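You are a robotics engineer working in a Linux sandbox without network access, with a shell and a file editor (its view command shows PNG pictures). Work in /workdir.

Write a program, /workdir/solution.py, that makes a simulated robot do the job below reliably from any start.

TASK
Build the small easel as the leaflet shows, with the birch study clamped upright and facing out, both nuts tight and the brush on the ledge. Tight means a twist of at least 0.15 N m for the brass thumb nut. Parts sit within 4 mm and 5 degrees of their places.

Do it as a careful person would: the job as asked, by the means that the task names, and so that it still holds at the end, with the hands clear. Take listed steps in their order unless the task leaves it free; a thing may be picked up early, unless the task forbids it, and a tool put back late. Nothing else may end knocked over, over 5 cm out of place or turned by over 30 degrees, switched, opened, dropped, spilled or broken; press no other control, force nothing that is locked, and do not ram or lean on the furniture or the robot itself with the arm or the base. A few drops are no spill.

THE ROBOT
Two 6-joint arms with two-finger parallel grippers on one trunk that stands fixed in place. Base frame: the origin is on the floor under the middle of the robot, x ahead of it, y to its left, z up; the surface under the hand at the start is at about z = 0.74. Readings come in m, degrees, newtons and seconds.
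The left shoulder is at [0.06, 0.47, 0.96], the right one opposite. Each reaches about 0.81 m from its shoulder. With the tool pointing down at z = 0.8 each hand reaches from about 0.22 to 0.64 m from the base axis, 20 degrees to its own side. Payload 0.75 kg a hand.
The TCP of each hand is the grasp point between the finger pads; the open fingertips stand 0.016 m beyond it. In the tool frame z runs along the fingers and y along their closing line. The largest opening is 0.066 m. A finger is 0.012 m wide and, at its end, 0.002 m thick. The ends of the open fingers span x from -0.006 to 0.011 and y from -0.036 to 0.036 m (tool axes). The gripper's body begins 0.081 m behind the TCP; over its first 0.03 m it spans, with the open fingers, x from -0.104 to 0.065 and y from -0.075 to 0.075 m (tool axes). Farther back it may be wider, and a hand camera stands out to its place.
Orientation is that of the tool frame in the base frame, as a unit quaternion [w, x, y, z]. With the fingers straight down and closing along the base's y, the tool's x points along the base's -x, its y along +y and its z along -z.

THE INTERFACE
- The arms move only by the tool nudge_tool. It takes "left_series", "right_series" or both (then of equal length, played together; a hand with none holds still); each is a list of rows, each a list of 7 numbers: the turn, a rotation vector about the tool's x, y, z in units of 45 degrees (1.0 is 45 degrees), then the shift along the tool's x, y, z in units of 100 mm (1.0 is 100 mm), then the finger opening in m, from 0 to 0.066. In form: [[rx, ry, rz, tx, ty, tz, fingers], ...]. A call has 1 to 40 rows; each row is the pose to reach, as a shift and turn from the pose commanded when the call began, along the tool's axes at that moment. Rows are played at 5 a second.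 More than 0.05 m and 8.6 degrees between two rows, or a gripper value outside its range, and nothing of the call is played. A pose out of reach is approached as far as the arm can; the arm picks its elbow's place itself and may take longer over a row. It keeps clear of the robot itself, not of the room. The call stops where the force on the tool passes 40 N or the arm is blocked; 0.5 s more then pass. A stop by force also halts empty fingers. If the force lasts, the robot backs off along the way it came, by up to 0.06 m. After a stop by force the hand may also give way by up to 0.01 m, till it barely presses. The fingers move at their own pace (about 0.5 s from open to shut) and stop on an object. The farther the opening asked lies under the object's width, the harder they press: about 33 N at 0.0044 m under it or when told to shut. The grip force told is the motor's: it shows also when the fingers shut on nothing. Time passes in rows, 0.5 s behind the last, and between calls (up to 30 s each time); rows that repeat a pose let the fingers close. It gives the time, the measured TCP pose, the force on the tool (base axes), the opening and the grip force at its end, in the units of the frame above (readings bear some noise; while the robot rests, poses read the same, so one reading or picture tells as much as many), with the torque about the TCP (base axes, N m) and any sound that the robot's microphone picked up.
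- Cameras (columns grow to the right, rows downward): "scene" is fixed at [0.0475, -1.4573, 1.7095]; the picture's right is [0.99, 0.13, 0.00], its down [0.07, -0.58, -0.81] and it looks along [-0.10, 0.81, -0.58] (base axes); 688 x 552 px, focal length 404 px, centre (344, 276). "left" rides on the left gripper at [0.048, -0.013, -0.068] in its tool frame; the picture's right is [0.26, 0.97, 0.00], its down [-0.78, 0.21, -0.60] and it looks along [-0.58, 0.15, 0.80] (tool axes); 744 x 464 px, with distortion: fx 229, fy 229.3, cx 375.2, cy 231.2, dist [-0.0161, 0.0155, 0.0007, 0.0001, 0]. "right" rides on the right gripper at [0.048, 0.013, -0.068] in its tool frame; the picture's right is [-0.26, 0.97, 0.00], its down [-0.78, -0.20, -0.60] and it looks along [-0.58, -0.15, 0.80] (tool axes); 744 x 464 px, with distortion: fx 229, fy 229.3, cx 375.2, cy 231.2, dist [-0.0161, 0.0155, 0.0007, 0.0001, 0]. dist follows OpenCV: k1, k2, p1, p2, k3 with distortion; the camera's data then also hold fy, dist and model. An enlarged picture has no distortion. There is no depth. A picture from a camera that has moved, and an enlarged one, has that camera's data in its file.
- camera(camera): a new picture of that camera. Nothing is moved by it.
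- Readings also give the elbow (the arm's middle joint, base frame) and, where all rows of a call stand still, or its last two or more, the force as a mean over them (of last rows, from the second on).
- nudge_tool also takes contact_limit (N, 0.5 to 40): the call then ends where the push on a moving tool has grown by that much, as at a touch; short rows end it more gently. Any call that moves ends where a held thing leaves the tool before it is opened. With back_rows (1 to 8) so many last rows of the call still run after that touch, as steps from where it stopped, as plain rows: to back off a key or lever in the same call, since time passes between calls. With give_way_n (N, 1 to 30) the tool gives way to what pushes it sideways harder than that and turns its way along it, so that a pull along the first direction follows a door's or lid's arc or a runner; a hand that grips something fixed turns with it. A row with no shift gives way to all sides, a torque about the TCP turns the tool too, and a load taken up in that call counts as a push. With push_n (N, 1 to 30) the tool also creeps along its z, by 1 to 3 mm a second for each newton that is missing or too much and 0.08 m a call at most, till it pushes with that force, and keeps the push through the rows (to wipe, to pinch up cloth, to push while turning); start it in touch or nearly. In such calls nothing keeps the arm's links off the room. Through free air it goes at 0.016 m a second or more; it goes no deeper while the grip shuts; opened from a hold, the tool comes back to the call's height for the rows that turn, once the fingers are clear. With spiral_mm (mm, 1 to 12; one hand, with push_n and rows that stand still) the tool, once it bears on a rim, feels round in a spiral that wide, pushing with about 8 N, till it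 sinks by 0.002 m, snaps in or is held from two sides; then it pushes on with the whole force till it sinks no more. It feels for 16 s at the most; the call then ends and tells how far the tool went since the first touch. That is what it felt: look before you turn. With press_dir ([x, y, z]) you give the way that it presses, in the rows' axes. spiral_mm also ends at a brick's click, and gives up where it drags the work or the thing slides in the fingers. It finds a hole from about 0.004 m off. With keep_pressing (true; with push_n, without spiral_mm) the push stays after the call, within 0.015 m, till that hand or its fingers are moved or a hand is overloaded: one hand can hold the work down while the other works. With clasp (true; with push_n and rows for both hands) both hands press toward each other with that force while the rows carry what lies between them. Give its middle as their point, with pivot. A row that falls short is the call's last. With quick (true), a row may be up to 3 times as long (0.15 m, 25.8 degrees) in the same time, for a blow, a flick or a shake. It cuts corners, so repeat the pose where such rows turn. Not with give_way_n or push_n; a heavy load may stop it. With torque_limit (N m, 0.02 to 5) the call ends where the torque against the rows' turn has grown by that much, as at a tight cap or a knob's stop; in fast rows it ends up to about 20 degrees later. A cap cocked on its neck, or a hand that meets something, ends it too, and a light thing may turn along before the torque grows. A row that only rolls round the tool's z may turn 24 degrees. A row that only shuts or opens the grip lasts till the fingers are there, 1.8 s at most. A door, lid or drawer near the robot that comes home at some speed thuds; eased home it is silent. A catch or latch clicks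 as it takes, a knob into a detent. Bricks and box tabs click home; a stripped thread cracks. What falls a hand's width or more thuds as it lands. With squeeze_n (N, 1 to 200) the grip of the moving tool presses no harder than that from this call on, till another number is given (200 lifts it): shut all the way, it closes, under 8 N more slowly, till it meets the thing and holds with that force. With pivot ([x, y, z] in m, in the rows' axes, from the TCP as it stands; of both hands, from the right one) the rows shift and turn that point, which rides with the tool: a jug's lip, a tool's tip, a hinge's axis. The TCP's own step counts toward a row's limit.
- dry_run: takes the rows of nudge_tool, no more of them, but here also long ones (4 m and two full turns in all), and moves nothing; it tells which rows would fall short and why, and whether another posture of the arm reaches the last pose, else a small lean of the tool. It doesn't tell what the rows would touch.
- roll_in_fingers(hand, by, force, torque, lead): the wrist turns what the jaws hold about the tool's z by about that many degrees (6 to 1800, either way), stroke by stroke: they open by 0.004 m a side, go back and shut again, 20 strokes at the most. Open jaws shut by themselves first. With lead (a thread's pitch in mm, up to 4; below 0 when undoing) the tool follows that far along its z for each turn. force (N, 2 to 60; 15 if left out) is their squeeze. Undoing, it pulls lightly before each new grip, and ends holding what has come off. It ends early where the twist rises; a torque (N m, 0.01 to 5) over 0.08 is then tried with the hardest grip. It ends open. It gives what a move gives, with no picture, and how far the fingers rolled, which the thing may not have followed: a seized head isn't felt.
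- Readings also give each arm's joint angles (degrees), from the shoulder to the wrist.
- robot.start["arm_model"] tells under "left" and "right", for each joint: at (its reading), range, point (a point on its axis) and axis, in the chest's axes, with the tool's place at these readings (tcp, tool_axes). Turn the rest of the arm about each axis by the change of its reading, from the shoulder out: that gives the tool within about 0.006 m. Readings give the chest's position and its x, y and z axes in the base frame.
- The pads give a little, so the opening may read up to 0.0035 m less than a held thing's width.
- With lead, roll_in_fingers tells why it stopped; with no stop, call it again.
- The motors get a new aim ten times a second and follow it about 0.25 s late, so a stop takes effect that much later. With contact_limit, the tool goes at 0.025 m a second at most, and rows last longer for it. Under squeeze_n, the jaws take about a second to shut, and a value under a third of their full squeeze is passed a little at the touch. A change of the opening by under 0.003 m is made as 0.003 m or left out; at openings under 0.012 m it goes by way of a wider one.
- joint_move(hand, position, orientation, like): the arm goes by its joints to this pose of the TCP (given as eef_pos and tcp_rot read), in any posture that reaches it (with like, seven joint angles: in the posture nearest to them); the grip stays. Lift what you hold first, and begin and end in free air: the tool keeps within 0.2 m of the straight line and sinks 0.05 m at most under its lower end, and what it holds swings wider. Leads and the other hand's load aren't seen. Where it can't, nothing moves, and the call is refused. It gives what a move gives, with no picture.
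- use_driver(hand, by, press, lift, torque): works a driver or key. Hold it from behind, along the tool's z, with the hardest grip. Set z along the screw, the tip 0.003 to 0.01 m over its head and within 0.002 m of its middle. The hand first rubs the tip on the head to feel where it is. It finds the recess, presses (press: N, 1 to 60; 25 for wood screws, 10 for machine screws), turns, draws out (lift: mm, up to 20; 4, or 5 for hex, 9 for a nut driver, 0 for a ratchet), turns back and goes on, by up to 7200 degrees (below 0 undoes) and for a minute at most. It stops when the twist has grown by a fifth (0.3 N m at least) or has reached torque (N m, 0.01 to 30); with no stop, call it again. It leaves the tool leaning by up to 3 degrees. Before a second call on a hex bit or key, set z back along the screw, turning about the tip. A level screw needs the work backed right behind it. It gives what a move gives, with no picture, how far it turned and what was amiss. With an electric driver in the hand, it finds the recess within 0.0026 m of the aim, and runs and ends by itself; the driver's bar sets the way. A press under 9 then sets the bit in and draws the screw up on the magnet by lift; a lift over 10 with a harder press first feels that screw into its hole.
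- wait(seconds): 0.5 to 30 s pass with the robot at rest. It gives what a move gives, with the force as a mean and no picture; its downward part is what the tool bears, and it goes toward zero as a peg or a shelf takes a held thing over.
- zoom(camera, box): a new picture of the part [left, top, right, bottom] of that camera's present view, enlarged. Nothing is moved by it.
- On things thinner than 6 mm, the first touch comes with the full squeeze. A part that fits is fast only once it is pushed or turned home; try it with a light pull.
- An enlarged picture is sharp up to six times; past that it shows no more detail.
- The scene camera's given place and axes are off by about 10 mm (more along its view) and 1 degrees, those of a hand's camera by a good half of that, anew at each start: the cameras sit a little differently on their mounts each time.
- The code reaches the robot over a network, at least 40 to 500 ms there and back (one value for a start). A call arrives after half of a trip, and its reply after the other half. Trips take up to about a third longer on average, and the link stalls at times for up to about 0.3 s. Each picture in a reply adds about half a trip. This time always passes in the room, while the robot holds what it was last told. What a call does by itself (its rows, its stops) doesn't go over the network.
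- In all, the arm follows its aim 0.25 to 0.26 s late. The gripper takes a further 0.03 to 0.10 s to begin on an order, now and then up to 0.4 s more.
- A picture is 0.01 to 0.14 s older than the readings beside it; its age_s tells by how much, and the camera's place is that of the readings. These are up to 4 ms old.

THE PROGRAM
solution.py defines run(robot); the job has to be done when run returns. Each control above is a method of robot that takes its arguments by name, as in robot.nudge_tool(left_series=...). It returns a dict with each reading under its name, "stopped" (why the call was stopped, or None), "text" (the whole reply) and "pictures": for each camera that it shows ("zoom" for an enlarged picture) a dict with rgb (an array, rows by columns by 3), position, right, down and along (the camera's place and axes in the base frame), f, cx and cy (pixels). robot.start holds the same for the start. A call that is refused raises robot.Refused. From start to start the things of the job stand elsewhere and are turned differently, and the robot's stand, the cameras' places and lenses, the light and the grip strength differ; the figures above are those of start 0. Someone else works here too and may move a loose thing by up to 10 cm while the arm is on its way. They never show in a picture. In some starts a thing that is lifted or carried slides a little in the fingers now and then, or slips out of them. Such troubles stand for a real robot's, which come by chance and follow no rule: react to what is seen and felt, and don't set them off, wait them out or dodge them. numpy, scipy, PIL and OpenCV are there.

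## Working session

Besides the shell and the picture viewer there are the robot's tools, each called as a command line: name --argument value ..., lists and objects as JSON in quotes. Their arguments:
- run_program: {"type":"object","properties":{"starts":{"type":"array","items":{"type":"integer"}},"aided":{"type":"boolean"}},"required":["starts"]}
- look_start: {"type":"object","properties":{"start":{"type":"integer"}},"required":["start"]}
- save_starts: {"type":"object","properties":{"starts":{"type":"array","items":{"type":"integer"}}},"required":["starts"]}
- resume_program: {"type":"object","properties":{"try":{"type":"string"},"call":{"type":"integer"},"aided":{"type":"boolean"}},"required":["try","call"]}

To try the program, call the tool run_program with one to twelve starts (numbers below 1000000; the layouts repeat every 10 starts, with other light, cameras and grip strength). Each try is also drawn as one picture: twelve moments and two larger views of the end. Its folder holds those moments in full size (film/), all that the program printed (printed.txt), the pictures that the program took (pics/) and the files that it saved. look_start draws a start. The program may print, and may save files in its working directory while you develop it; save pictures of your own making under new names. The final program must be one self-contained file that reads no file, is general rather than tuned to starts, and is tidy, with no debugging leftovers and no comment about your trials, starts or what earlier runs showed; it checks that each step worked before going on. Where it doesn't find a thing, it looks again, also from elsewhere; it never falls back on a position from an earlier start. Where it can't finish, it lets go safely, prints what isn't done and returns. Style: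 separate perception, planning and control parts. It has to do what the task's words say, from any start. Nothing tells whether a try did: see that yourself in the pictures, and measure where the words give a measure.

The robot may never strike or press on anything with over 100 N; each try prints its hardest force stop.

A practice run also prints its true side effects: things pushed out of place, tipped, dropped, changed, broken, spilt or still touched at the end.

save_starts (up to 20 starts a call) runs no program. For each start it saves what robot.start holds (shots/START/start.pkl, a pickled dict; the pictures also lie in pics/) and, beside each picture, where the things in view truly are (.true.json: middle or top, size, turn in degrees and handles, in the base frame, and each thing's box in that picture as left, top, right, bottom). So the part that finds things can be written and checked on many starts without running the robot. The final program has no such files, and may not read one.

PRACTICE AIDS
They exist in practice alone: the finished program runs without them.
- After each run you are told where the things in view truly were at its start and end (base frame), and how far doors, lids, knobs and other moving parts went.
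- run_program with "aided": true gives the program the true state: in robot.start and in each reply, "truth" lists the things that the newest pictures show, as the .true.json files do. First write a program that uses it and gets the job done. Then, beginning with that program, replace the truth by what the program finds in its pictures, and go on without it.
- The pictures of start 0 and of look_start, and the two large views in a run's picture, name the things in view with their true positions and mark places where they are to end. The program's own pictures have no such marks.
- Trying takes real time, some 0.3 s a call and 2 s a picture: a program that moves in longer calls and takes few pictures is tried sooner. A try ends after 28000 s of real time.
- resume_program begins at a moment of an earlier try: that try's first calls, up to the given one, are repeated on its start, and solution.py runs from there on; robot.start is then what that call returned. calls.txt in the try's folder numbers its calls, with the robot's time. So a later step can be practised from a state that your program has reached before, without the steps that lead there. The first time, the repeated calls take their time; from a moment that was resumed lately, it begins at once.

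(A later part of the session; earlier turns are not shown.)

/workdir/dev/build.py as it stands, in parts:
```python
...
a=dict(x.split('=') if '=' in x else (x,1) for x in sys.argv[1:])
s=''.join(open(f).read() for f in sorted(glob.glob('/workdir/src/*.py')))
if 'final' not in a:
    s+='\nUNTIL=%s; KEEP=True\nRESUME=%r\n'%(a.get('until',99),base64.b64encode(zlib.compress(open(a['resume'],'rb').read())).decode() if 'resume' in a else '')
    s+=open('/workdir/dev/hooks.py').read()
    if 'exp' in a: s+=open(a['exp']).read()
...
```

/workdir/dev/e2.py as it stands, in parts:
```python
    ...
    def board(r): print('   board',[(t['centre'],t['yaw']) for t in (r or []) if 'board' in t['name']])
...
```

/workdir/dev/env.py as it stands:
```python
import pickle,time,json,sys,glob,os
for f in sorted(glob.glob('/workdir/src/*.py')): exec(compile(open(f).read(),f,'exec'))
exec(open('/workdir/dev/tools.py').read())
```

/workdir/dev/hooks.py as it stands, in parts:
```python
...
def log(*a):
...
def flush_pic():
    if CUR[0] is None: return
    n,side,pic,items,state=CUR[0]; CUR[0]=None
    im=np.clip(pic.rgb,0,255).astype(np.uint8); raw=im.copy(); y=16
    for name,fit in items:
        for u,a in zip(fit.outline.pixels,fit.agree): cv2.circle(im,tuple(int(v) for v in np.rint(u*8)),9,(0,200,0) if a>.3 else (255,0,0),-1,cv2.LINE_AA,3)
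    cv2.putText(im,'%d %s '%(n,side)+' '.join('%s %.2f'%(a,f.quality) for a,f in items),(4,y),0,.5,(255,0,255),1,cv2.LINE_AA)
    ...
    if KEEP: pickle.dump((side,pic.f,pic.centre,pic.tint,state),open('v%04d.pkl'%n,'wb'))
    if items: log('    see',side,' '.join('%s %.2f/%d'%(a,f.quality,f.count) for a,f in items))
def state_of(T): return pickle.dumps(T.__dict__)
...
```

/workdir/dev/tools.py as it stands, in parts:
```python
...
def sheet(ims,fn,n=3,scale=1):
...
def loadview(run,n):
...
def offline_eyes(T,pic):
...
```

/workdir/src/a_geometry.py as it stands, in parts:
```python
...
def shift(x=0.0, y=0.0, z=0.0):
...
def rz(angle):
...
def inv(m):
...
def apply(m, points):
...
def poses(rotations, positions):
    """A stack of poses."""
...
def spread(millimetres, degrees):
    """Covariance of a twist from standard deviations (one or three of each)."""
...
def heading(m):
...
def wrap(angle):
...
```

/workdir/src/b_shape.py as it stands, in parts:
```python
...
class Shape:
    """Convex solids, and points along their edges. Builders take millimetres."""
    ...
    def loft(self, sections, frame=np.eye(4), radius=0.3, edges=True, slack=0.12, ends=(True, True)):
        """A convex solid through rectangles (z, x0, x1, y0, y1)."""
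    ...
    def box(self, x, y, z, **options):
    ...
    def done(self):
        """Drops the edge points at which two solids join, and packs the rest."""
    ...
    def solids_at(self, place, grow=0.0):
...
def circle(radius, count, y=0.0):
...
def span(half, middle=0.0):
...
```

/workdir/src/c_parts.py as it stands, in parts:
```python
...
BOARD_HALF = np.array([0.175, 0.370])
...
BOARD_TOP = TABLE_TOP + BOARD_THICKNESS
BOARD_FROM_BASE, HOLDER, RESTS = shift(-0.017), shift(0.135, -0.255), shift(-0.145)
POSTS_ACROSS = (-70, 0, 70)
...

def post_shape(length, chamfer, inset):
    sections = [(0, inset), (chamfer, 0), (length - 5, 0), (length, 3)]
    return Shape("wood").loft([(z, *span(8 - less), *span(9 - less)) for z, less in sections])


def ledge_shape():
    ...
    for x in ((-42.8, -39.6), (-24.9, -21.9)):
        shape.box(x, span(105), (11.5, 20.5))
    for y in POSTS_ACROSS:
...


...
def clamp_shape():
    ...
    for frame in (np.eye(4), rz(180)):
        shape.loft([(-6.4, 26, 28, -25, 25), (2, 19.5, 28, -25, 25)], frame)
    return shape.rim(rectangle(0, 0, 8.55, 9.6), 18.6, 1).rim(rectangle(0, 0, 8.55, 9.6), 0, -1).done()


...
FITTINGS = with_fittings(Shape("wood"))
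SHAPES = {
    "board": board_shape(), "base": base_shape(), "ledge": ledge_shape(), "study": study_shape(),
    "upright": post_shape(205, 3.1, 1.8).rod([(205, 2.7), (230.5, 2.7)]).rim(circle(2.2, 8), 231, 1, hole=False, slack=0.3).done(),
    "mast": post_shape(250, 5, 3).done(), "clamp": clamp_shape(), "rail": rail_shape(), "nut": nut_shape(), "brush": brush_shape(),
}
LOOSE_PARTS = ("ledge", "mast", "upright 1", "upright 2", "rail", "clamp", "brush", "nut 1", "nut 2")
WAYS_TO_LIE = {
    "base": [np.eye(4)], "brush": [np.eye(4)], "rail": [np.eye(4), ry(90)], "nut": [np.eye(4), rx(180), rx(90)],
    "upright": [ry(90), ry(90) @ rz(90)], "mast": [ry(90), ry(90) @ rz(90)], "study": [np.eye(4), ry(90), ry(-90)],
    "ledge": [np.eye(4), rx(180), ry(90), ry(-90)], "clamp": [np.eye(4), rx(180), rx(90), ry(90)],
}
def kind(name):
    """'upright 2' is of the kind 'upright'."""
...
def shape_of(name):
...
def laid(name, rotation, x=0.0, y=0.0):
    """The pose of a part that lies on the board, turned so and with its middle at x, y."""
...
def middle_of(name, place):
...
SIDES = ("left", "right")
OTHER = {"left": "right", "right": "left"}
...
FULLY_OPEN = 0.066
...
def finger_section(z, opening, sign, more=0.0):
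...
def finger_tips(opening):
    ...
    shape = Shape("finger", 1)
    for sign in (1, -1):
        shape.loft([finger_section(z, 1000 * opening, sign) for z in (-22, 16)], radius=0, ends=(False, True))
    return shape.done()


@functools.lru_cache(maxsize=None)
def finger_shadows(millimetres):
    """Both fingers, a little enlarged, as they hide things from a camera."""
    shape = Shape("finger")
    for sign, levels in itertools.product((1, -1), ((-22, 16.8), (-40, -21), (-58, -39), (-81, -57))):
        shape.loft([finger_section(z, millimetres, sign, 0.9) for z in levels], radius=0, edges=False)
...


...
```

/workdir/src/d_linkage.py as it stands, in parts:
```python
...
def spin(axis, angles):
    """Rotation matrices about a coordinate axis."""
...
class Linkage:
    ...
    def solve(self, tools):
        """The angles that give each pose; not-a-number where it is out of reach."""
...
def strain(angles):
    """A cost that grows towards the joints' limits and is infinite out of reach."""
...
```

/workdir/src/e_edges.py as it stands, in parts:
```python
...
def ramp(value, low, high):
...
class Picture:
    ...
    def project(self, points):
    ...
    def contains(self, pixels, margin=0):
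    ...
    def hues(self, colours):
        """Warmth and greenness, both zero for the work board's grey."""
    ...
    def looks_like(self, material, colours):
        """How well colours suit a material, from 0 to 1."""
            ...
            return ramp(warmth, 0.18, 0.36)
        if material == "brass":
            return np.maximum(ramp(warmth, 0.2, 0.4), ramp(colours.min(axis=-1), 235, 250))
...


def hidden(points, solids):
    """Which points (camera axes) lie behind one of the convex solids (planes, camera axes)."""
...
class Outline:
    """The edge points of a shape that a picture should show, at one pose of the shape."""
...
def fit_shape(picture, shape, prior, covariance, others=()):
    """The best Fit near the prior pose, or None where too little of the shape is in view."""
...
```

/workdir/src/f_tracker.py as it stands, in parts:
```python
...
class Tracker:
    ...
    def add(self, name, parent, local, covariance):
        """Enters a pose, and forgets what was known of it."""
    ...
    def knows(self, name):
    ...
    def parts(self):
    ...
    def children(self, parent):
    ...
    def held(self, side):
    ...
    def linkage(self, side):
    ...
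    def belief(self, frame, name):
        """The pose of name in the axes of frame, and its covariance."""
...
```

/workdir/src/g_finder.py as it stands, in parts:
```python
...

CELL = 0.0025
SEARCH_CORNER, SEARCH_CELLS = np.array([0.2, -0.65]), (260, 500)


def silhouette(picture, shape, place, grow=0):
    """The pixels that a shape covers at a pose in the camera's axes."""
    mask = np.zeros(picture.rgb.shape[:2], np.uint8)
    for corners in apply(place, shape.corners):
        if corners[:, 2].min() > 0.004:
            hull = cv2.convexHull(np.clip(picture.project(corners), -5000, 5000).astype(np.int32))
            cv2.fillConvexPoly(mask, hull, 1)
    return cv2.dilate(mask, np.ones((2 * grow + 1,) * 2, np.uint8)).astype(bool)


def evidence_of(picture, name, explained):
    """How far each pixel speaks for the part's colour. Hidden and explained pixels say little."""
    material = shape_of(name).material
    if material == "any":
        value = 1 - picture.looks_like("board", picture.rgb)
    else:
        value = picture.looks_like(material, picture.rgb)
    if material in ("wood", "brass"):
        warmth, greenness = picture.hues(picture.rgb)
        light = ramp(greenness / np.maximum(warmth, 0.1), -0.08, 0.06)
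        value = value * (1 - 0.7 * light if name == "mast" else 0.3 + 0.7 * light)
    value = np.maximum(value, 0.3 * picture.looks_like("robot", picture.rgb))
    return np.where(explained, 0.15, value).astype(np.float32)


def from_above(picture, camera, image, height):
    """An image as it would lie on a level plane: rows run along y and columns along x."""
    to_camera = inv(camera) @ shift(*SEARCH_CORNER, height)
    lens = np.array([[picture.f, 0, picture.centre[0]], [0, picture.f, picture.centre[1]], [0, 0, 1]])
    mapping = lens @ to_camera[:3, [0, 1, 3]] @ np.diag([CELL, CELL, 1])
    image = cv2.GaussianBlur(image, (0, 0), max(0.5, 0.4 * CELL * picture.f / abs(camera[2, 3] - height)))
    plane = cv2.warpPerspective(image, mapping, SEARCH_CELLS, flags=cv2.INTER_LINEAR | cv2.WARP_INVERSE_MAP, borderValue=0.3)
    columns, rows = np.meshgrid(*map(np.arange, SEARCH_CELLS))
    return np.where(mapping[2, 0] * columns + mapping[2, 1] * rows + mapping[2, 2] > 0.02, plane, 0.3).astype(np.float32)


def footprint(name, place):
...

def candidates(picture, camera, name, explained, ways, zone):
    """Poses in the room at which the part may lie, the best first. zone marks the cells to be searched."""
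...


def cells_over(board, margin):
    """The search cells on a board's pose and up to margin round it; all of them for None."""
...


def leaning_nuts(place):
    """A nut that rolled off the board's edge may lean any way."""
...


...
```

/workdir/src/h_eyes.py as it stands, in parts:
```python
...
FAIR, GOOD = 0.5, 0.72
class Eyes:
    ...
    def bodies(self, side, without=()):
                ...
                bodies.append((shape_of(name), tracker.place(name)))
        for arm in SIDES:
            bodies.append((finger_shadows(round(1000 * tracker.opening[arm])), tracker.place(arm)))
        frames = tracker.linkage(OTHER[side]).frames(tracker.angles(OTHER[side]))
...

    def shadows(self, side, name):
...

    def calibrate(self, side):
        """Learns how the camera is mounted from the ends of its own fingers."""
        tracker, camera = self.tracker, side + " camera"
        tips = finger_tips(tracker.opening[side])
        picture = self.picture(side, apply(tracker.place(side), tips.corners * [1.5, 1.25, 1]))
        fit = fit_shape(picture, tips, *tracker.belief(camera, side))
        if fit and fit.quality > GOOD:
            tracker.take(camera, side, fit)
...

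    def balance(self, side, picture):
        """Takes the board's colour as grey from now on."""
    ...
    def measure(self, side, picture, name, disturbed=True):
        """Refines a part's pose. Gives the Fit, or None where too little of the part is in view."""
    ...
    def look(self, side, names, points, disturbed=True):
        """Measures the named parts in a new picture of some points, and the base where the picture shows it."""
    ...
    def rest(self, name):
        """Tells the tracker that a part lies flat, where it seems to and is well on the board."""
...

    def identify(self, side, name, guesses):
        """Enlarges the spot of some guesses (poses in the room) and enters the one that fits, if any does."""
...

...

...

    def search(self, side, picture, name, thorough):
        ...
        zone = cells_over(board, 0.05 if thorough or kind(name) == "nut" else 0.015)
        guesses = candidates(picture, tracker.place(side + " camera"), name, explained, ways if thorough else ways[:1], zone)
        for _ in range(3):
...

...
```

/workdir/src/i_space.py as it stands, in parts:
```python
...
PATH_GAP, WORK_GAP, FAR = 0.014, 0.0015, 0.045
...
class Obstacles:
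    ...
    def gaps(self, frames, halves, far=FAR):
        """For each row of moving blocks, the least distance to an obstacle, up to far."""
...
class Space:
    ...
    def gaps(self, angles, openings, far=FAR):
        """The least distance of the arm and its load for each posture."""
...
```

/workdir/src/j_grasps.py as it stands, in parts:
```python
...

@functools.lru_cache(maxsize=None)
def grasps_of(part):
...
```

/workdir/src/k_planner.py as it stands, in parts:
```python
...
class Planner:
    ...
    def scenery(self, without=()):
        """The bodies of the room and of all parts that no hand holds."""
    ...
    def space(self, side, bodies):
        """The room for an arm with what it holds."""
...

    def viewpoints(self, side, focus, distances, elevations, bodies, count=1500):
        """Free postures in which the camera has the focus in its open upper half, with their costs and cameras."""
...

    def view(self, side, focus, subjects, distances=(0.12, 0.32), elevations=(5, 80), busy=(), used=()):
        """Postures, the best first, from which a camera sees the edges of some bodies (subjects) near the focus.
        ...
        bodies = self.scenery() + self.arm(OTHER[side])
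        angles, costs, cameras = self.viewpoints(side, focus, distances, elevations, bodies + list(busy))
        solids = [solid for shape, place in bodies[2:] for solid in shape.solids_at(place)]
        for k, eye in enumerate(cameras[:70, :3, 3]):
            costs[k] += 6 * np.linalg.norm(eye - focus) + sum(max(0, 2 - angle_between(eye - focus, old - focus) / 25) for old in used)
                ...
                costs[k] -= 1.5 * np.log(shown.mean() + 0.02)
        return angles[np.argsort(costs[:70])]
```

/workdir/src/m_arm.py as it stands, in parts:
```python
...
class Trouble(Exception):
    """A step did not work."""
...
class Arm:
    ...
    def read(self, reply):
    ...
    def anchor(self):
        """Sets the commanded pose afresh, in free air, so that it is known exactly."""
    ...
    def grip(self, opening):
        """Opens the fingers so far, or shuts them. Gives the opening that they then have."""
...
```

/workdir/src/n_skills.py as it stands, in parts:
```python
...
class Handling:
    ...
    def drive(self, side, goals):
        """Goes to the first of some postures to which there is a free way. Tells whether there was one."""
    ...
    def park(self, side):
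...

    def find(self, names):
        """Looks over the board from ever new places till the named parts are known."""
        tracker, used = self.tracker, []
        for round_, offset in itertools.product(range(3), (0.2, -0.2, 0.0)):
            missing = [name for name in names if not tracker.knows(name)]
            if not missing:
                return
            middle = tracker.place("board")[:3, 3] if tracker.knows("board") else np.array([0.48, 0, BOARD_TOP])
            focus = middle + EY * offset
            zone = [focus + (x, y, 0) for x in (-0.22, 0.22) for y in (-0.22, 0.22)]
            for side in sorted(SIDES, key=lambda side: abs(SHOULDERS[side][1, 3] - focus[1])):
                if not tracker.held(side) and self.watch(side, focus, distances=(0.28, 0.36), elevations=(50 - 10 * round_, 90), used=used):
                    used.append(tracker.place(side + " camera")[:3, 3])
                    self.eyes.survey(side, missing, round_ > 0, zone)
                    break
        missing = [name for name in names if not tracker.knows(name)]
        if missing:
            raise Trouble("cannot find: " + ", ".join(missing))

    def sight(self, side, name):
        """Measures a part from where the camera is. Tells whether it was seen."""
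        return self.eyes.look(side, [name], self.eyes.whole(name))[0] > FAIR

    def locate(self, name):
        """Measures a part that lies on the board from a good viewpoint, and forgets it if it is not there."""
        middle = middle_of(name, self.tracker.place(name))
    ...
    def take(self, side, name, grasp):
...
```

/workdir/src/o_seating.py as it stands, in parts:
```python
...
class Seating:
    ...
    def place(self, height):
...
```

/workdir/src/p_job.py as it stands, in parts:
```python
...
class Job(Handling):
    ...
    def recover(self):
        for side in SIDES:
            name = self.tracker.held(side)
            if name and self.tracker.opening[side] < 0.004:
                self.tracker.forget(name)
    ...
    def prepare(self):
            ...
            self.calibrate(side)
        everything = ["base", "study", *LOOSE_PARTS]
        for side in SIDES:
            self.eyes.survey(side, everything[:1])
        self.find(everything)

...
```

View /workdir/pics/m.png

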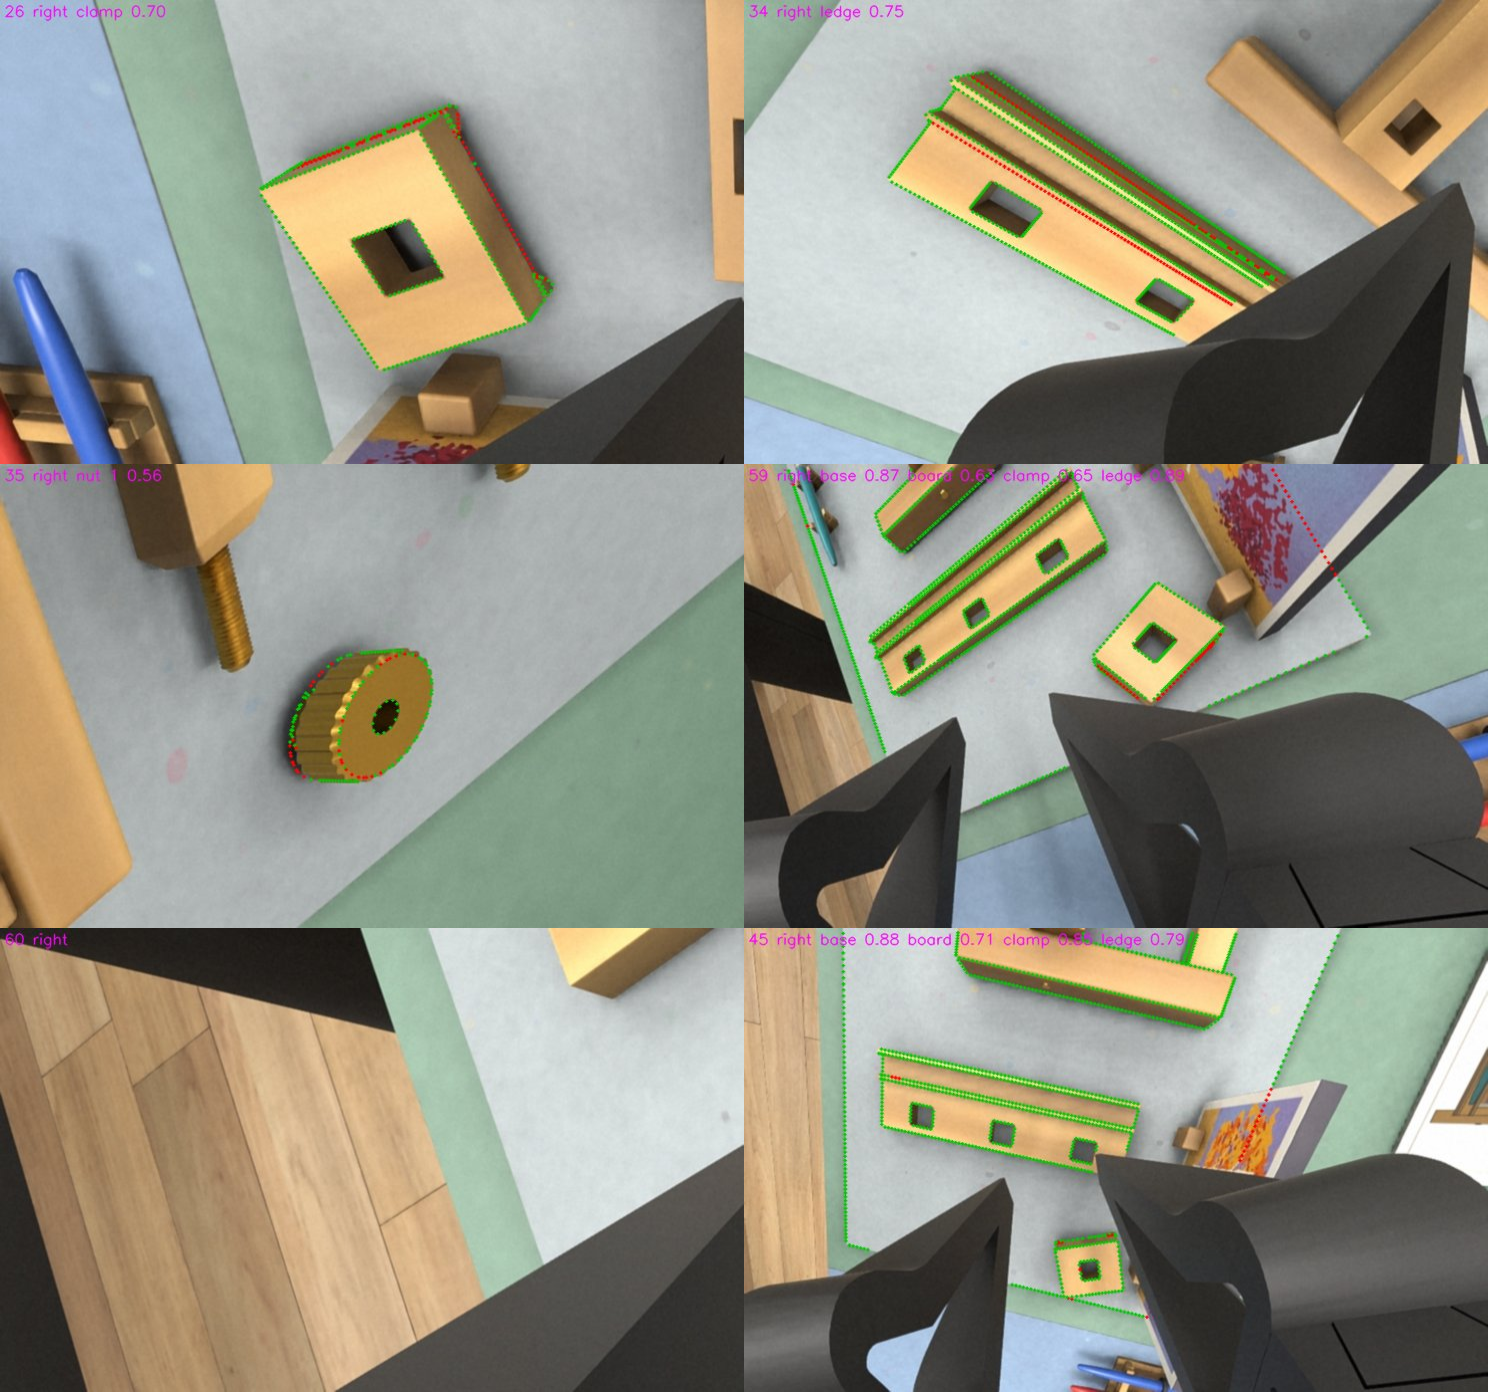

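```bash
cd /workdir; cat > dev/ed.py <<'E'
def sub(f,old,new,count=1):
    import glob
    p=glob.glob('/workdir/src/'+f+'*.py')[0] if '/' not in f else f; s=open(p).read()
    assert old in s,(f,old[:60]); open(p,'w').write(s.replace(old,new) if count==0 else s.replace(old,new,count))
def cut(f,a,b,new):
    import glob
    p=glob.glob('/workdir/src/'+f+'*.py')[0] if '/' not in f else f; s=open(p).read()
    i=s.index(a); j=s.index(b,i+1) if b else len(s); open(p,'w').write(s[:i]+new+s[j:])
E
python - <<'E'
exec(open('dev/ed.py').read())
sub('c_','shape.box(x, span(105), (11.5, 20.5))','shape.box(x, span(105), (11.5, 20.5), ends=(False, True))')
sub('c_','(2, 19.5, 28, -25, 25)], frame)','(2, 19.5, 28, -25, 25)], frame, ends=(True, False))')
sub('c_','''def post_shape(length, chamfer, inset):''','''def post_shape(material, length, chamfer, inset):''')
sub('c_','return Shape("wood").loft([(z, *span(8 - less)','return Shape(material).loft([(z, *span(8 - less)')
sub('c_','post_shape(205,','post_shape("wood", 205,'); sub('c_','post_shape(250,','post_shape("dark wood", 250,')
cut('c_','''    for sign, levels in itertools.product((1, -1), ((-22, 16.8)''','''@functools''','''    for sign in (1, -1):
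        for levels, more in (((-22, 16.8), 0.9), ((-36, -21), 1.5), ((-58, -33), 4), ((-81, -57), 4)):
            shape.loft([finger_section(z, millimetres, sign, more) for z in levels], radius=0, edges=False)
    return shape.box(span(24), span(75), (-100, -72), edges=False).done()


''')
sub('e_','''        if material == "brass":''','''        if material == "dark wood":
            return ramp(warmth, 0.1, 0.24)
        if material == "brass":''')
cut('g_','CELL = 0.0025','def cells_over','''CELL = 0.0025
Zone = collections.namedtuple("Zone", "corner mask")


def silhouette(picture, solids, stride=4):
    """The pixels behind which one of some solids (camera axes) lies."""
    columns, rows = (np.arange(0, size, stride) + (stride - 1) / 2 for size in picture.size)
    rays = (np.stack(np.meshgrid(columns, rows), axis=-1).reshape(-1, 2) - picture.centre) / picture.f
    mask = hidden(np.c_[rays, np.ones(len(rays))], solids).reshape(len(rows), -1).astype(np.uint8)
    mask = cv2.resize(cv2.dilate(mask, np.ones((3, 3), np.uint8)), None, fx=stride, fy=stride, interpolation=cv2.INTER_NEAREST)
    return mask[:picture.size[1], :picture.size[0]].astype(bool)


def evidence_of(picture, name, explained):
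    """How far each pixel speaks for the part's colour. Hidden and explained pixels say little."""
    material = shape_of(name).material
    if material == "any":
        value = 1 - picture.looks_like("board", picture.rgb)
    else:
        value = picture.looks_like(material, picture.rgb)
    if material not in ("any", "teal"):
        warmth, greenness = picture.hues(picture.rgb)
        light = ramp(greenness / np.maximum(warmth, 0.1), -0.08, 0.06)
        value = value * (1 - 0.7 * light if material == "dark wood" else 0.3 + 0.7 * light)
    value = np.maximum(value, 0.3 * picture.looks_like("robot", picture.rgb))
    return np.where(explained, 0.15, value).astype(np.float32)


def from_above(picture, camera, image, zone, height):
    """An image as it would lie on a level plane over a zone: rows run along y and columns along x."""
    to_camera, size = inv(camera) @ shift(*zone.corner, height), zone.mask.shape[::-1]
    lens = np.array([[picture.f, 0, picture.centre[0]], [0, picture.f, picture.centre[1]], [0, 0, 1]])
    mapping = lens @ to_camera[:3, [0, 1, 3]] @ np.diag([CELL, CELL, 1])
    image = cv2.GaussianBlur(image, (0, 0), max(0.5, 0.4 * CELL * picture.f / abs(camera[2, 3] - height)))
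    plane = cv2.warpPerspective(image, mapping, size, flags=cv2.INTER_LINEAR | cv2.WARP_INVERSE_MAP, borderValue=0.15)
    columns, rows = np.meshgrid(*map(np.arange, size))
    seen = (mapping[2, 0] * columns + mapping[2, 1] * rows + mapping[2, 2] > 0.02) & zone.mask
    return np.where(seen, plane, 0.15).astype(np.float32)


@functools.lru_cache(maxsize=None)
def footprint(part, way, yaw):
    """A template that rewards the footprint of a lying part and punishes a band round it."""
    shape, fine = SHAPES[part], 3
    half = int(np.linalg.norm(shape.size) / 2 / CELL) + 6
    inside = np.zeros((fine * (2 * half + 1),) * 2, np.uint8)
    if part == "nut":
        cv2.circle(inside, (len(inside) // 2,) * 2, int(0.45 * shape.size[0] / CELL * fine), 1, -1)
    else:
        for corners in apply(laid(part, rz(yaw) @ WAYS_TO_LIE[part][way]), shape.corners):
            cv2.fillConvexPoly(inside, cv2.convexHull(np.rint(corners[:, :2] / CELL * fine + len(inside) // 2).astype(np.int32)), 1)
    away = cv2.distanceTransform(1 - inside, cv2.DIST_L2, 3) * CELL / fine
    band = (away > 0.004) & (away < 0.011)
    template = (inside / inside.sum() - 0.7 * band / band.sum()).astype(np.float32)
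    return cv2.resize(template, (2 * half + 1,) * 2, interpolation=cv2.INTER_AREA) * fine ** 2


def candidates(picture, camera, name, explained, ways, zone):
    """Poses in the room at which the part may lie, in one of its first few ways. The best come first."""
    part, evidence, found = kind(name), evidence_of(picture, name, explained), []
    count = 1 if part == "nut" else 4 * int(max(9, 90 * SHAPES[part].size.max()))
    for number, way in enumerate(WAYS_TO_LIE[part][:ways]):
        raised = 0.006 * (part == "brush")
        height = 2 * (middle_of(part, laid(part, way))[2] - BOARD_TOP)
        low, high = (from_above(picture, camera, evidence, zone, BOARD_TOP + raised + share * height) for share in (0.2, 0.6))
        plane, peaks = np.minimum(low, high), []
        for yaw in np.arange(count) * 360 / count:
            score = cv2.filter2D(plane, -1, footprint(part, number, yaw), borderType=cv2.BORDER_CONSTANT)
            for _ in range(3):
                _, best, _, cell = cv2.minMaxLoc(score)
                peaks.append((best, yaw, zone.corner + CELL * np.array(cell)))
                cv2.circle(score, cell, 10, 0, -1)
        kept = []
        for best, yaw, spot in sorted(peaks, key=lambda peak: -peak[0]):
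            if best > 0.42 and all(np.linalg.norm(spot - other) > 0.04 or abs(wrap(yaw - turned)) > 50 for _, turned, other in kept):
                kept.append((best, yaw, spot))
        found += [(best, shift(z=raised) @ laid(part, rz(yaw) @ way, *spot)) for best, yaw, spot in kept]
    return [place for _, place in sorted(found, key=lambda entry: -entry[0])]


''')
cut('g_','def cells_over','def leaning_nuts','''def zone_over(board, margin):
    """The search cells on a board's pose and up to margin round it."""
    half = np.abs(board[:2, :2]) @ (BOARD_HALF + margin)
    cells = np.stack(np.meshgrid(*(np.arange(-size, size, CELL) for size in half)), axis=-1)
    return Zone(board[:2, 3] - half, np.all(np.abs(cells @ board[:2, :2]) < BOARD_HALF + margin, axis=-1))


''')
sub('c_','BOARD_FROM_BASE, HOLDER','IN_FRONT = shift(0.49, 0, BOARD_TOP)\nBOARD_FROM_BASE, HOLDER')
cut('h_','    def identify(',None,'''    def share_shown(self, side, name, place, covered):
        """The share of a part at a pose that the camera's whole view shows, given the pixels that are covered."""
        lens, points = self.lens[side], apply(inv(self.tracker.place(side + " camera")) @ place, shape_of(name).point)
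        pixels = lens.project(points)
        inside = lens.contains(pixels, 6) & (points[:, 2] > 0.02)
        return np.sum(~covered[tuple(pixels[inside].astype(int).T[::-1])]) / len(points)

    def identify(self, side, name, guesses, least):
        """Enlarges the spot of some guesses (poses in the room) and enters the one that fits, if any does."""
        tracker, shape, camera = self.tracker, shape_of(name), side + " camera"
        reach = np.array(list(itertools.product((-0.014, 0.014), repeat=3)))
        picture = self.picture(side, apply(guesses[0], shape.corners).reshape(-1, 1, 3) + reach)
        back, others = inv(tracker.place(camera)), self.shadows(side, name)
        doubt = shape.spread(8 if name == "base" else 3.5, 3 if shape.size.max() > 0.1 else 8)
        enough = FAIR + (0.06 if kind(name) == "nut" else 0.17)

        def best_of(places):
            fits = [fit_shape(picture, shape, back @ place, doubt, others) for place in places]
            whole = [fit for fit in fits if fit and fit.count > (least - 0.25) * len(Outline(picture, shape, fit.place))]
            return max(whole, key=lambda fit: fit.quality, default=None)

        fit = best_of(guesses)
        if kind(name) == "nut" and not (fit and fit.quality > enough):
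            fit = best_of(guesses + leaning_nuts(guesses[0]))
        if not (fit and fit.quality > enough):
            return False
        tracker.add(name, "room", tracker.place(camera) @ fit.place, shape.spread(40, 10))
        tracker.take(camera, name, fit)
        self.rest(name)
        return True

    def search(self, side, picture, name, covered, thorough):
        """Looks for a part anywhere in the whole view: lying in its usual way or, if thorough, in any.
        Gives the poses at which it may lie but does not show well enough."""
        tracker, hints = self.tracker, []
        solids = [solid for part in tracker.parts() if part != "board"
                  for solid in shape_of(part).solids_at(tracker.belief(side + " camera", part)[0])]
        if tracker.knows("board"):
            solids += FITTINGS.solids_at(tracker.belief(side + " camera", "board")[0])
        zone = zone_over(tracker.place("board"), 0.12 if thorough else 0.03) if tracker.knows("board") else zone_over(IN_FRONT, 0.1)
        explained = covered | silhouette(picture, solids)
        guesses = candidates(picture, tracker.place(side + " camera"), name, explained, 4 if thorough else 1, zone)
        if name == "study":
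            guesses = [tracker.place("board") @ HOLDER] + (guesses if thorough else [])
        least = 0.6 if name == "base" else 0.75 if thorough else 0.9
        for _ in range(4 if thorough else 2):
            near = [np.linalg.norm(middle_of(name, guess)[:2] - middle_of(name, guesses[0])[:2]) < 0.04 for guess in guesses]
            if guesses and self.share_shown(side, name, guesses[0], covered) < least:
                hints.append(guesses[0])
            elif guesses and self.identify(side, name, list(itertools.compress(guesses, near))[:8], least):
                return []
            guesses = [guess for guess, tried in zip(guesses, near) if not tried]
        return hints[:1]

    def covered(self, side):
        """The pixels of the whole view that the robot itself covers."""
        bodies = self.bodies(side, self.tracker.parts())
        return silhouette(self.lens[side], [solid for shape, place in bodies for solid in shape.solids_at(place)])

    def survey(self, side, wanted, thorough=False):
        """Measures all known parts in the whole view and searches it for the wanted ones.
        Gives points of the room that deserve a better look."""
        tracker, picture, hints = self.tracker, self.picture(side), []
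        covered = self.covered(side)[:picture.size[1], :picture.size[0]]
        if not tracker.knows("base"):
            hints = [apply(place, SHAPES["base"].point) for place in self.search(side, picture, "base", covered, False)]
        if not tracker.knows("base"):
            return hints
        if not tracker.knows("board"):
            tracker.add("board", "room", tracker.place("base") @ BOARD_FROM_BASE, spread((12, 12, 0.05), (0.02, 0.02, 2)))
        self.balance(side, picture)
        for name in ["base", "board"] + [name for name in tracker.children("room") if name not in ("base", "board")]:
            self.measure(side, picture, name, disturbed=False)
        for name in wanted:
            if not tracker.knows(name):
                hints += [apply(place, shape_of(name).point) for place in self.search(side, picture, name, covered, thorough)]
        return hints


''')
cut('k_','    def viewpoints(','    def view(','''    def cameras(self, side, foci, distances, elevations, pitches, count=1500):
        """Camera poses within reach that have a focus so far above the picture's middle; their postures and costs."""
        rng, mount = self.rng, self.tracker.local[side + " camera"]
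        around = spin(2, rng.uniform(0, 360, count)) @ spin(1, 90 + rng.uniform(*elevations, count))
        turns = around @ spin(2, rng.uniform(0, 360, count)) @ spin(0, -rng.uniform(*pitches, count))
        cameras = poses(turns, rng.choice(foci, count) - around[:, :, 2] * rng.uniform(*distances, (count, 1)))
        angles = self.tracker.linkage(side).solve(cameras @ inv(mount))
        within = np.isfinite(angles).all(axis=1)
        return cameras[within], angles[within], strain(angles[within]) + self.way(side, angles[within])

    def free_among(self, side, angles, costs, bodies, count):
        """The indices of the cheapest postures that keep clear of some bodies."""
        order = np.argsort(costs)[:4 * count]
        return order[self.space(side, bodies).gaps(angles[order], self.tracker.opening[side]) > PATH_GAP + 0.006][:count]

    def overview(self, side, points, wants, shown):
        """High postures, the best first, that show most of some points by how much each is wanted; and that amount.
        shown tells for points in the camera's axes whether they are in its open view."""
        cameras, angles, costs = self.cameras(side, points[wants > 0.2 * wants.max()], (0.25, 0.46), (50, 90), (0, 35), 2500)
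        local = np.einsum("npi,nij->npj", points - cameras[:, None, :3, 3], cameras[:, :3, :3])
        sharpness = ramp((cameras[:, 2, 3, None] - BOARD_TOP) / (local ** 2).sum(axis=2), 0.8, 2.2)
        gains = (shown(local) * sharpness) @ wants * (cameras[:, 2, 3] > BOARD_TOP + 0.24) / (1 + 0.3 * costs)
        best = self.free_among(side, angles, -gains, self.scenery(), 5)
        return angles[best], gains[best].max(initial=0)

''')
cut('k_','''        angles, costs, cameras = self.viewpoints(''','''        solids = [''','''        cameras, angles, costs = self.cameras(side, [focus], distances, elevations, (20, 33))
        best = self.free_among(side, angles, costs, bodies + list(busy), 70)
        cameras, angles, costs = cameras[best], angles[best], costs[best]
''')
sub('k_','enumerate(cameras[:70, :3, 3])','enumerate(cameras[:, :3, 3])'); sub('k_','costs[:70])]','costs)]')
sub('h_','''    def share_shown(self, side, name, place, covered):
        """The share of a part at a pose that the camera's whole view shows, given the pixels that are covered."""
        lens, points = self.lens[side], apply(inv(self.tracker.place(side + " camera")) @ place, shape_of(name).point)
        pixels = lens.project(points)
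        inside = lens.contains(pixels, 6) & (points[:, 2] > 0.02)
        return np.sum(~covered[tuple(pixels[inside].astype(int).T[::-1])]) / len(points)
''','''    def shown(self, side, covered, points):
        """Which points (camera axes) are in the camera's whole view, and not at a covered pixel."""
        pixels = self.lens[side].project(points)
        inside = self.lens[side].contains(pixels, 12) & (points[..., 2] > 0.02)
        columns, rows = np.moveaxis(pixels * inside[..., None], -1, 0).astype(int)
        return inside & ~covered[rows, columns]
''')
sub('h_','''            if guesses and self.share_shown(side, name, guesses[0], covered) < least:''','''            if guesses and self.shown(side, covered, apply(inv(camera) @ guesses[0], shape_of(name).point)).mean() < least:''')
sub('h_','''        tracker, hints = self.tracker, []
        solids''','''        tracker, camera, hints = self.tracker, self.tracker.place(side + " camera"), []
        solids''')
sub('h_','candidates(picture, tracker.place(side + " camera"), name','candidates(picture, camera, name')
sub('h_','''    def covered(self, side):
        """The pixels of the whole view that the robot itself covers."""
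        bodies = self.bodies(side, self.tracker.parts())
''','''    def covered(self, side, own=False):
        """The pixels of the whole view that the robot covers, or only the camera's own hand."""
        bodies = self.bodies(side, self.tracker.parts())[:1 if own else None]
''')
sub('h_','''        for arm in SIDES:
            bodies.append((finger_shadows''','''        for arm in (side, OTHER[side]):
            bodies.append((finger_shadows''')
cut('n_','    def find(','    def sight(','''    def find(self, names):
        """Looks over the board, each time where it has been seen least, till the named parts are known."""
        tracker, eyes = self.tracker, self.eyes
        grid = np.stack(np.meshgrid(*(np.arange(-half, half + 0.01, 0.025) for half in BOARD_HALF + 0.025), [0.01]), -1).reshape(-1, 3)
        wants, lookers = np.ones(len(grid)), [side for side in SIDES if not tracker.held(side)]
        for count in range(16):
            missing = [name for name in names if not tracker.knows(name)]
            if not missing:
                return
            points, views = apply(tracker.place("board") if tracker.knows("board") else IN_FRONT, grid), {}
            for side in lookers:
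                if self.arms[side].fingers < FULLY_OPEN:
                    self.arms[side].grip(FULLY_OPEN)
                views[side] = self.planner.overview(side, points, wants, functools.partial(eyes.shown, side, eyes.covered(side, own=True)))
            side = max(views, key=lambda side: views[side][1])
            if self.drive(side, views[side][0][:2]) or self.park(OTHER[side]) and self.drive(side, views[side][0]):
                wants[eyes.shown(side, eyes.covered(side), apply(inv(tracker.place(side + " camera")), points))] *= 0.15
                for hint in eyes.survey(side, missing, thorough=count > 7):
                    near = np.linalg.norm(points[:, None, :2] - hint[::5, :2], axis=2).min(axis=1) < 0.04
                    wants[near] = 30 * np.median(wants) / max(1, near.sum()) ** 0.5
        missing = [name for name in names if not tracker.knows(name)]
        if missing:
            raise Trouble("cannot find: " + ", ".join(missing))

''')
cut('n_','    def calibrate(','    def find(','''    def calibrate(self, side):
        self.arms[side].anchor()
        for opening in (0.03, FULLY_OPEN):
            self.arms[side].grip(opening)
            self.eyes.calibrate(side)

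''')
sub('c_','LOOSE_PARTS = ("ledge", "mast", "upright 1", "upright 2", "rail", "clamp", "brush", "nut 1", "nut 2")','LOOSE_PARTS = ("study", "ledge", "mast", "upright 1", "upright 2", "rail", "clamp", "brush", "nut 1", "nut 2")')
sub('p_','''        everything = ["base", "study", *LOOSE_PARTS]
        for side in SIDES:
            self.eyes.survey(side, everything[:1])
        self.find(everything)''','''        for side in SIDES:
            self.eyes.survey(side, [])
        self.find(["base", *LOOSE_PARTS])''')
sub('/workdir/dev/hooks.py',"    if items: log('    see',side,","    if items: log('    see',n,side,")
E
python dev/build.py until=1
```

```text
2316 lines
```

run_program --starts '[0,7]'

```text
start 0: the program ran to its end; ended at 90 s after 57 calls; force stops 0; side effects: none; picture: runs/014_start0/film.png
truly, at the start (base frame, m): easel upright middle [0.475, 0.051, 0.759], turned -92.0 degrees; easel upright middle [0.485, 0.109, 0.759], turned -88.0 degrees; easel mast middle [0.465, 0.157, 0.759], turned -89.0 degrees; easel ledge middle [0.463, -0.33, 0.761], turned -179.0 degrees; birch study middle [0.625, -0.375, 0.813], turned -90.0 degrees; easel clamp block middle [0.565, -0.442, 0.763], turned 113.0 degrees; easel head rail middle [0.46, 0.212, 0.758], turned -1.0 degrees; sable brush middle [0.345, -0.12, 0.765], turned -112.0 degrees; brass thumb nut middle [0.629, 0.217, 0.759], turned -128.0 degrees; brass thumb nut middle [0.621, 0.068, 0.759], turned -179.0 degrees; easel base middle [0.507, -0.12, 0.774], turned -90.0 degrees; easel work board middle [0.49, -0.12, 0.759], turned -90.0 degrees; folded painting t-shirt middle [0.47, 0.415, 0.771], turned -89.0 degrees; folded painting t-shirt middle [0.48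, 0.419, 0.75], turned -91.0 degrees
truly, at the end (base frame, m): easel upright middle [0.475, 0.051, 0.759], turned -92.0 degrees; easel upright middle [0.485, 0.109, 0.759], turned -88.0 degrees; easel mast middle [0.465, 0.157, 0.759], turned -89.0 degrees; easel ledge middle [0.463, -0.33, 0.761], turned -179.0 degrees; birch study middle [0.625, -0.375, 0.813], turned -90.0 degrees; easel clamp block middle [0.565, -0.442, 0.763], turned 113.0 degrees; easel head rail middle [0.46, 0.212, 0.758], turned -1.0 degrees; sable brush middle [0.345, -0.12, 0.765], turned -112.0 degrees; brass thumb nut middle [0.629, 0.217, 0.759], turned -128.0 degrees; brass thumb nut middle [0.621, 0.068, 0.759], turned -179.0 degrees; blue ringed brush middle [0.67, -0.562, 0.761], turned -90.0 degrees; red ringed brush middle [0.67, -0.593, 0.761], turned -90.0 degrees; easel base middle [0.507, -0.12, 0.774], turned -90.0 degrees; yellow ringed brush middle [0.67, -0.624, 0.761], turned -90.0 degrees; easel work board middle [0.49, -0.12, 0.759], turned -90.0 degrees; brush rest middle [0.67, -0.64, 0.751], turned -90.0 degrees
Not done: cannot find: brush
calls 57 clock 90.2 real 103 cpu 23

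start 7: the program ran to its end; ended at 101 s after 54 calls; force stops 0; side effects: none; picture: runs/014_start7/film.png
truly, at the start (base frame, m): easel upright middle [0.425, 0.101, 0.759], turned -92.0 degrees; easel upright middle [0.435, 0.159, 0.759], turned -88.0 degrees; easel mast middle [0.415, 0.207, 0.759], turned -89.0 degrees; easel ledge middle [0.405, -0.284, 0.761], turned 1.0 degrees; birch study middle [0.575, -0.325, 0.813], turned -90.0 degrees; easel clamp block middle [0.347, -0.451, 0.761], turned 67.0 degrees; easel head rail middle [0.41, 0.262, 0.758], turned -1.0 degrees; sable brush middle [0.295, -0.07, 0.765], turned -107.0 degrees; brass thumb nut middle [0.607, 0.179, 0.759], turned 5.0 degrees; brass thumb nut middle [0.627, -0.096, 0.752], turned -88.0 degrees; easel base middle [0.458, -0.07, 0.774], turned -90.0 degrees; easel work board middle [0.44, -0.07, 0.759], turned -90.0 degrees; folded painting t-shirt middle [0.42, 0.465, 0.771], turned -89.0 degrees; folded painting t-shirt middle [0.43, 0.47, 0.75], turned -91.0 degrees
truly, at the end (base frame, m): easel upright middle [0.425, 0.101, 0.759], turned -92.0 degrees; easel upright middle [0.435, 0.159, 0.759], turned -88.0 degrees; easel mast middle [0.415, 0.207, 0.759], turned -89.0 degrees; easel ledge middle [0.405, -0.284, 0.761], turned 1.0 degrees; birch study middle [0.575, -0.325, 0.813], turned -90.0 degrees; easel clamp block middle [0.347, -0.451, 0.761], turned 67.0 degrees; easel head rail middle [0.41, 0.262, 0.758], turned -1.0 degrees; sable brush middle [0.295, -0.07, 0.765], turned -107.0 degrees; brass thumb nut middle [0.607, 0.179, 0.759], turned 5.0 degrees; brass thumb nut middle [0.627, -0.096, 0.752], turned -88.0 degrees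; easel base middle [0.458, -0.07, 0.774], turned -90.0 degrees; easel work board middle [0.44, -0.07, 0.759], turned -90.0 degrees; folded painting t-shirt middle [0.42, 0.465, 0.771], turned -89.0 degrees; folded painting t-shirt middle [0.43, 0.47, 0.75], turned -91.0 degrees; blue ringed brush middle [0.62, -0.512, 0.761], turned -90.0 degrees; red ringed brush middle [0.62, -0.543, 0.761], turned -90.0 degrees
Not done: cannot find: brush
calls 54 clock 100.2 real 104 cpu 19
```

```bash
cd /workdir; grep -h "see\|END" runs/014_start0/log.txt | cut -c10-170 | sed -n '5,22p;/END/p';  grep -h END runs/014_start7/log.txt | cut -c10-100; ls runs/014_start0/v*.jpg | cut -c18-21 | tr '\n' ' '
```

```text
7     see 14 right base 0.82/848 base 0.81/305 board 0.82/210
3     see 16 right base 0.85/354 board 0.73/203
3     see 17 right ledge 0.82/1193
3     see 18 right upright 1 0.96/458
3     see 19 right upright 2 0.97/459
3     see 20 right clamp 0.79/256
3     see 21 right nut 1 0.70/116
1     see 25 left base 0.84/184 board 0.85/233 ledge 0.74/133 upright 1 0.84/106 upright 2 0.79/78 BAD-nut 1 0.40/17
1     see 26 left mast 0.89/168
1     see 27 left rail 0.94/403
1     see 28 left nut 2 0.74/108
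6     see 30 right base 0.81/350 board 0.72/207 ledge 0.69/101 upright 1 0.97/30 clamp 0.72/47
6     see 31 right study 0.90/501
9     see 33 left base 0.84/177 board 0.87/185 ledge 0.70/89 upright 1 0.91/66 upright 2 0.79/103 clamp 0.67/32 nut 1 0.74/14 mast 0.65/114 rail 0.84/84 nut 2 0.
5     see 35 right base 0.80/185 board 0.80/44 ledge 0.56/203 upright 1 0.91/114 upright 2 0.95/108 clamp 0.75/44 mast 0.99/101 rail 0.88/66 study 0.85/142
7     see 37 left base 0.85/203 board 0.89/205 upright 1 0.91/58 upright 2 0.91/93 nut 1 0.67/20 mast 0.71/129 rail 0.88/91 nut 2 0.61/17
0     see 39 right base 0.89/361 board 0.82/132 ledge 0.65/188 clamp 0.77/63 study 0.82/67
0     see 41 right base 0.91/41 board 0.86/133 ledge 0.60/207 clamp 0.73/44 study 0.85/160
0 END base room [ 510.7 -114.8  774. ] 0.5
0 END board room [ 493.4 -114.7  759.5] 0.5
0 END ledge room [ 467.6 -325.3  761.5] -88.6
0 END upright 1 room [477.   56.3 759. ] 167.8
0 END upright 2 room [486.6 114.4 759.1] -171.8
0 END clamp room [ 570.7 -436.1  763.6] -156.3
0 END nut 1 room [623.   74.8 759.7] 1.2
0 END mast room [466.2 162.6 759. ] 124.7
0 END rail room [460.6 217.6 758. ] 89.5
0 END nut 2 room [630.2 224.  759.1] -2.5
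0 END study room [ 630.8 -369.2  813.6] 0.5
0 END base room [454.7 -85.5 774.1] -1.0
0 END board room [437.4 -85.1 759.5] -1.0
0 END study room [ 568.2 -342.7  813.6] -0.9
0 END ledge room [ 398.9 -298.6  761.3] 90.0
0 END mast room [417.1 192.8 759. ] 101.8
0 END upright 1 room [425.3  86.4 759. ] 133.2
0 END upright 2 room [436.3 144.2 759.1] 159.1
0 END rail room [412.8 247.8 757.9] 88.1
0 END clamp room [ 337.7 -464.5  760.6] 158.0
0 END nut 1 room [607.9 161.3 759. ] 1.2
0 END nut 2 room [ 623.6 -115.2  751.9] 135.5
0003 0005 0008 0010 0011 0012 0013 0014 0016 0017 0018 0019 0020 0021 0022 0023 0025 0026 0027 0028 0030 0031 0033 0035 0037 0039 0041 0043 0045 0047 0049 0051 0053 0055 0057 
```

```bash
cd /workdir; cat > /tmp/t.py <<'E'
exec(open('dev/env.py').read())
ims=[]
for run,n in (('014_start0',16),('014_start0',33),('014_start7',0)):
    if not n: continue
    side,pic,T=loadview(run,n); E=offline_eyes(T,pic); E.lens={s:pic for s in SIDES}
    cov=E.covered(side); solids=FITTINGS.solids_at(T.belief(side+' camera','board')[0]); ex=cov|silhouette(pic,solids)
    ev=evidence_of(pic,'brush',ex); c=candidates(pic,T.place(side+' camera'),'brush',ex,1,zone_over(T.place('board'),.03)); print([(p[:3,3]*1e3,heading(p)) for p in c])
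    ims+=[pic.rgb.clip(0,255).astype(np.uint8),np.dstack([(ev*255).astype(np.uint8)]*3)]
for n in (22,23): ims.append(loadview('014_start0',n)[1].rgb.clip(0,255).astype(np.uint8))
sheet(ims,'pics/m.png',2)
E
python /tmp/t.py
```

```text
[]
[]
```

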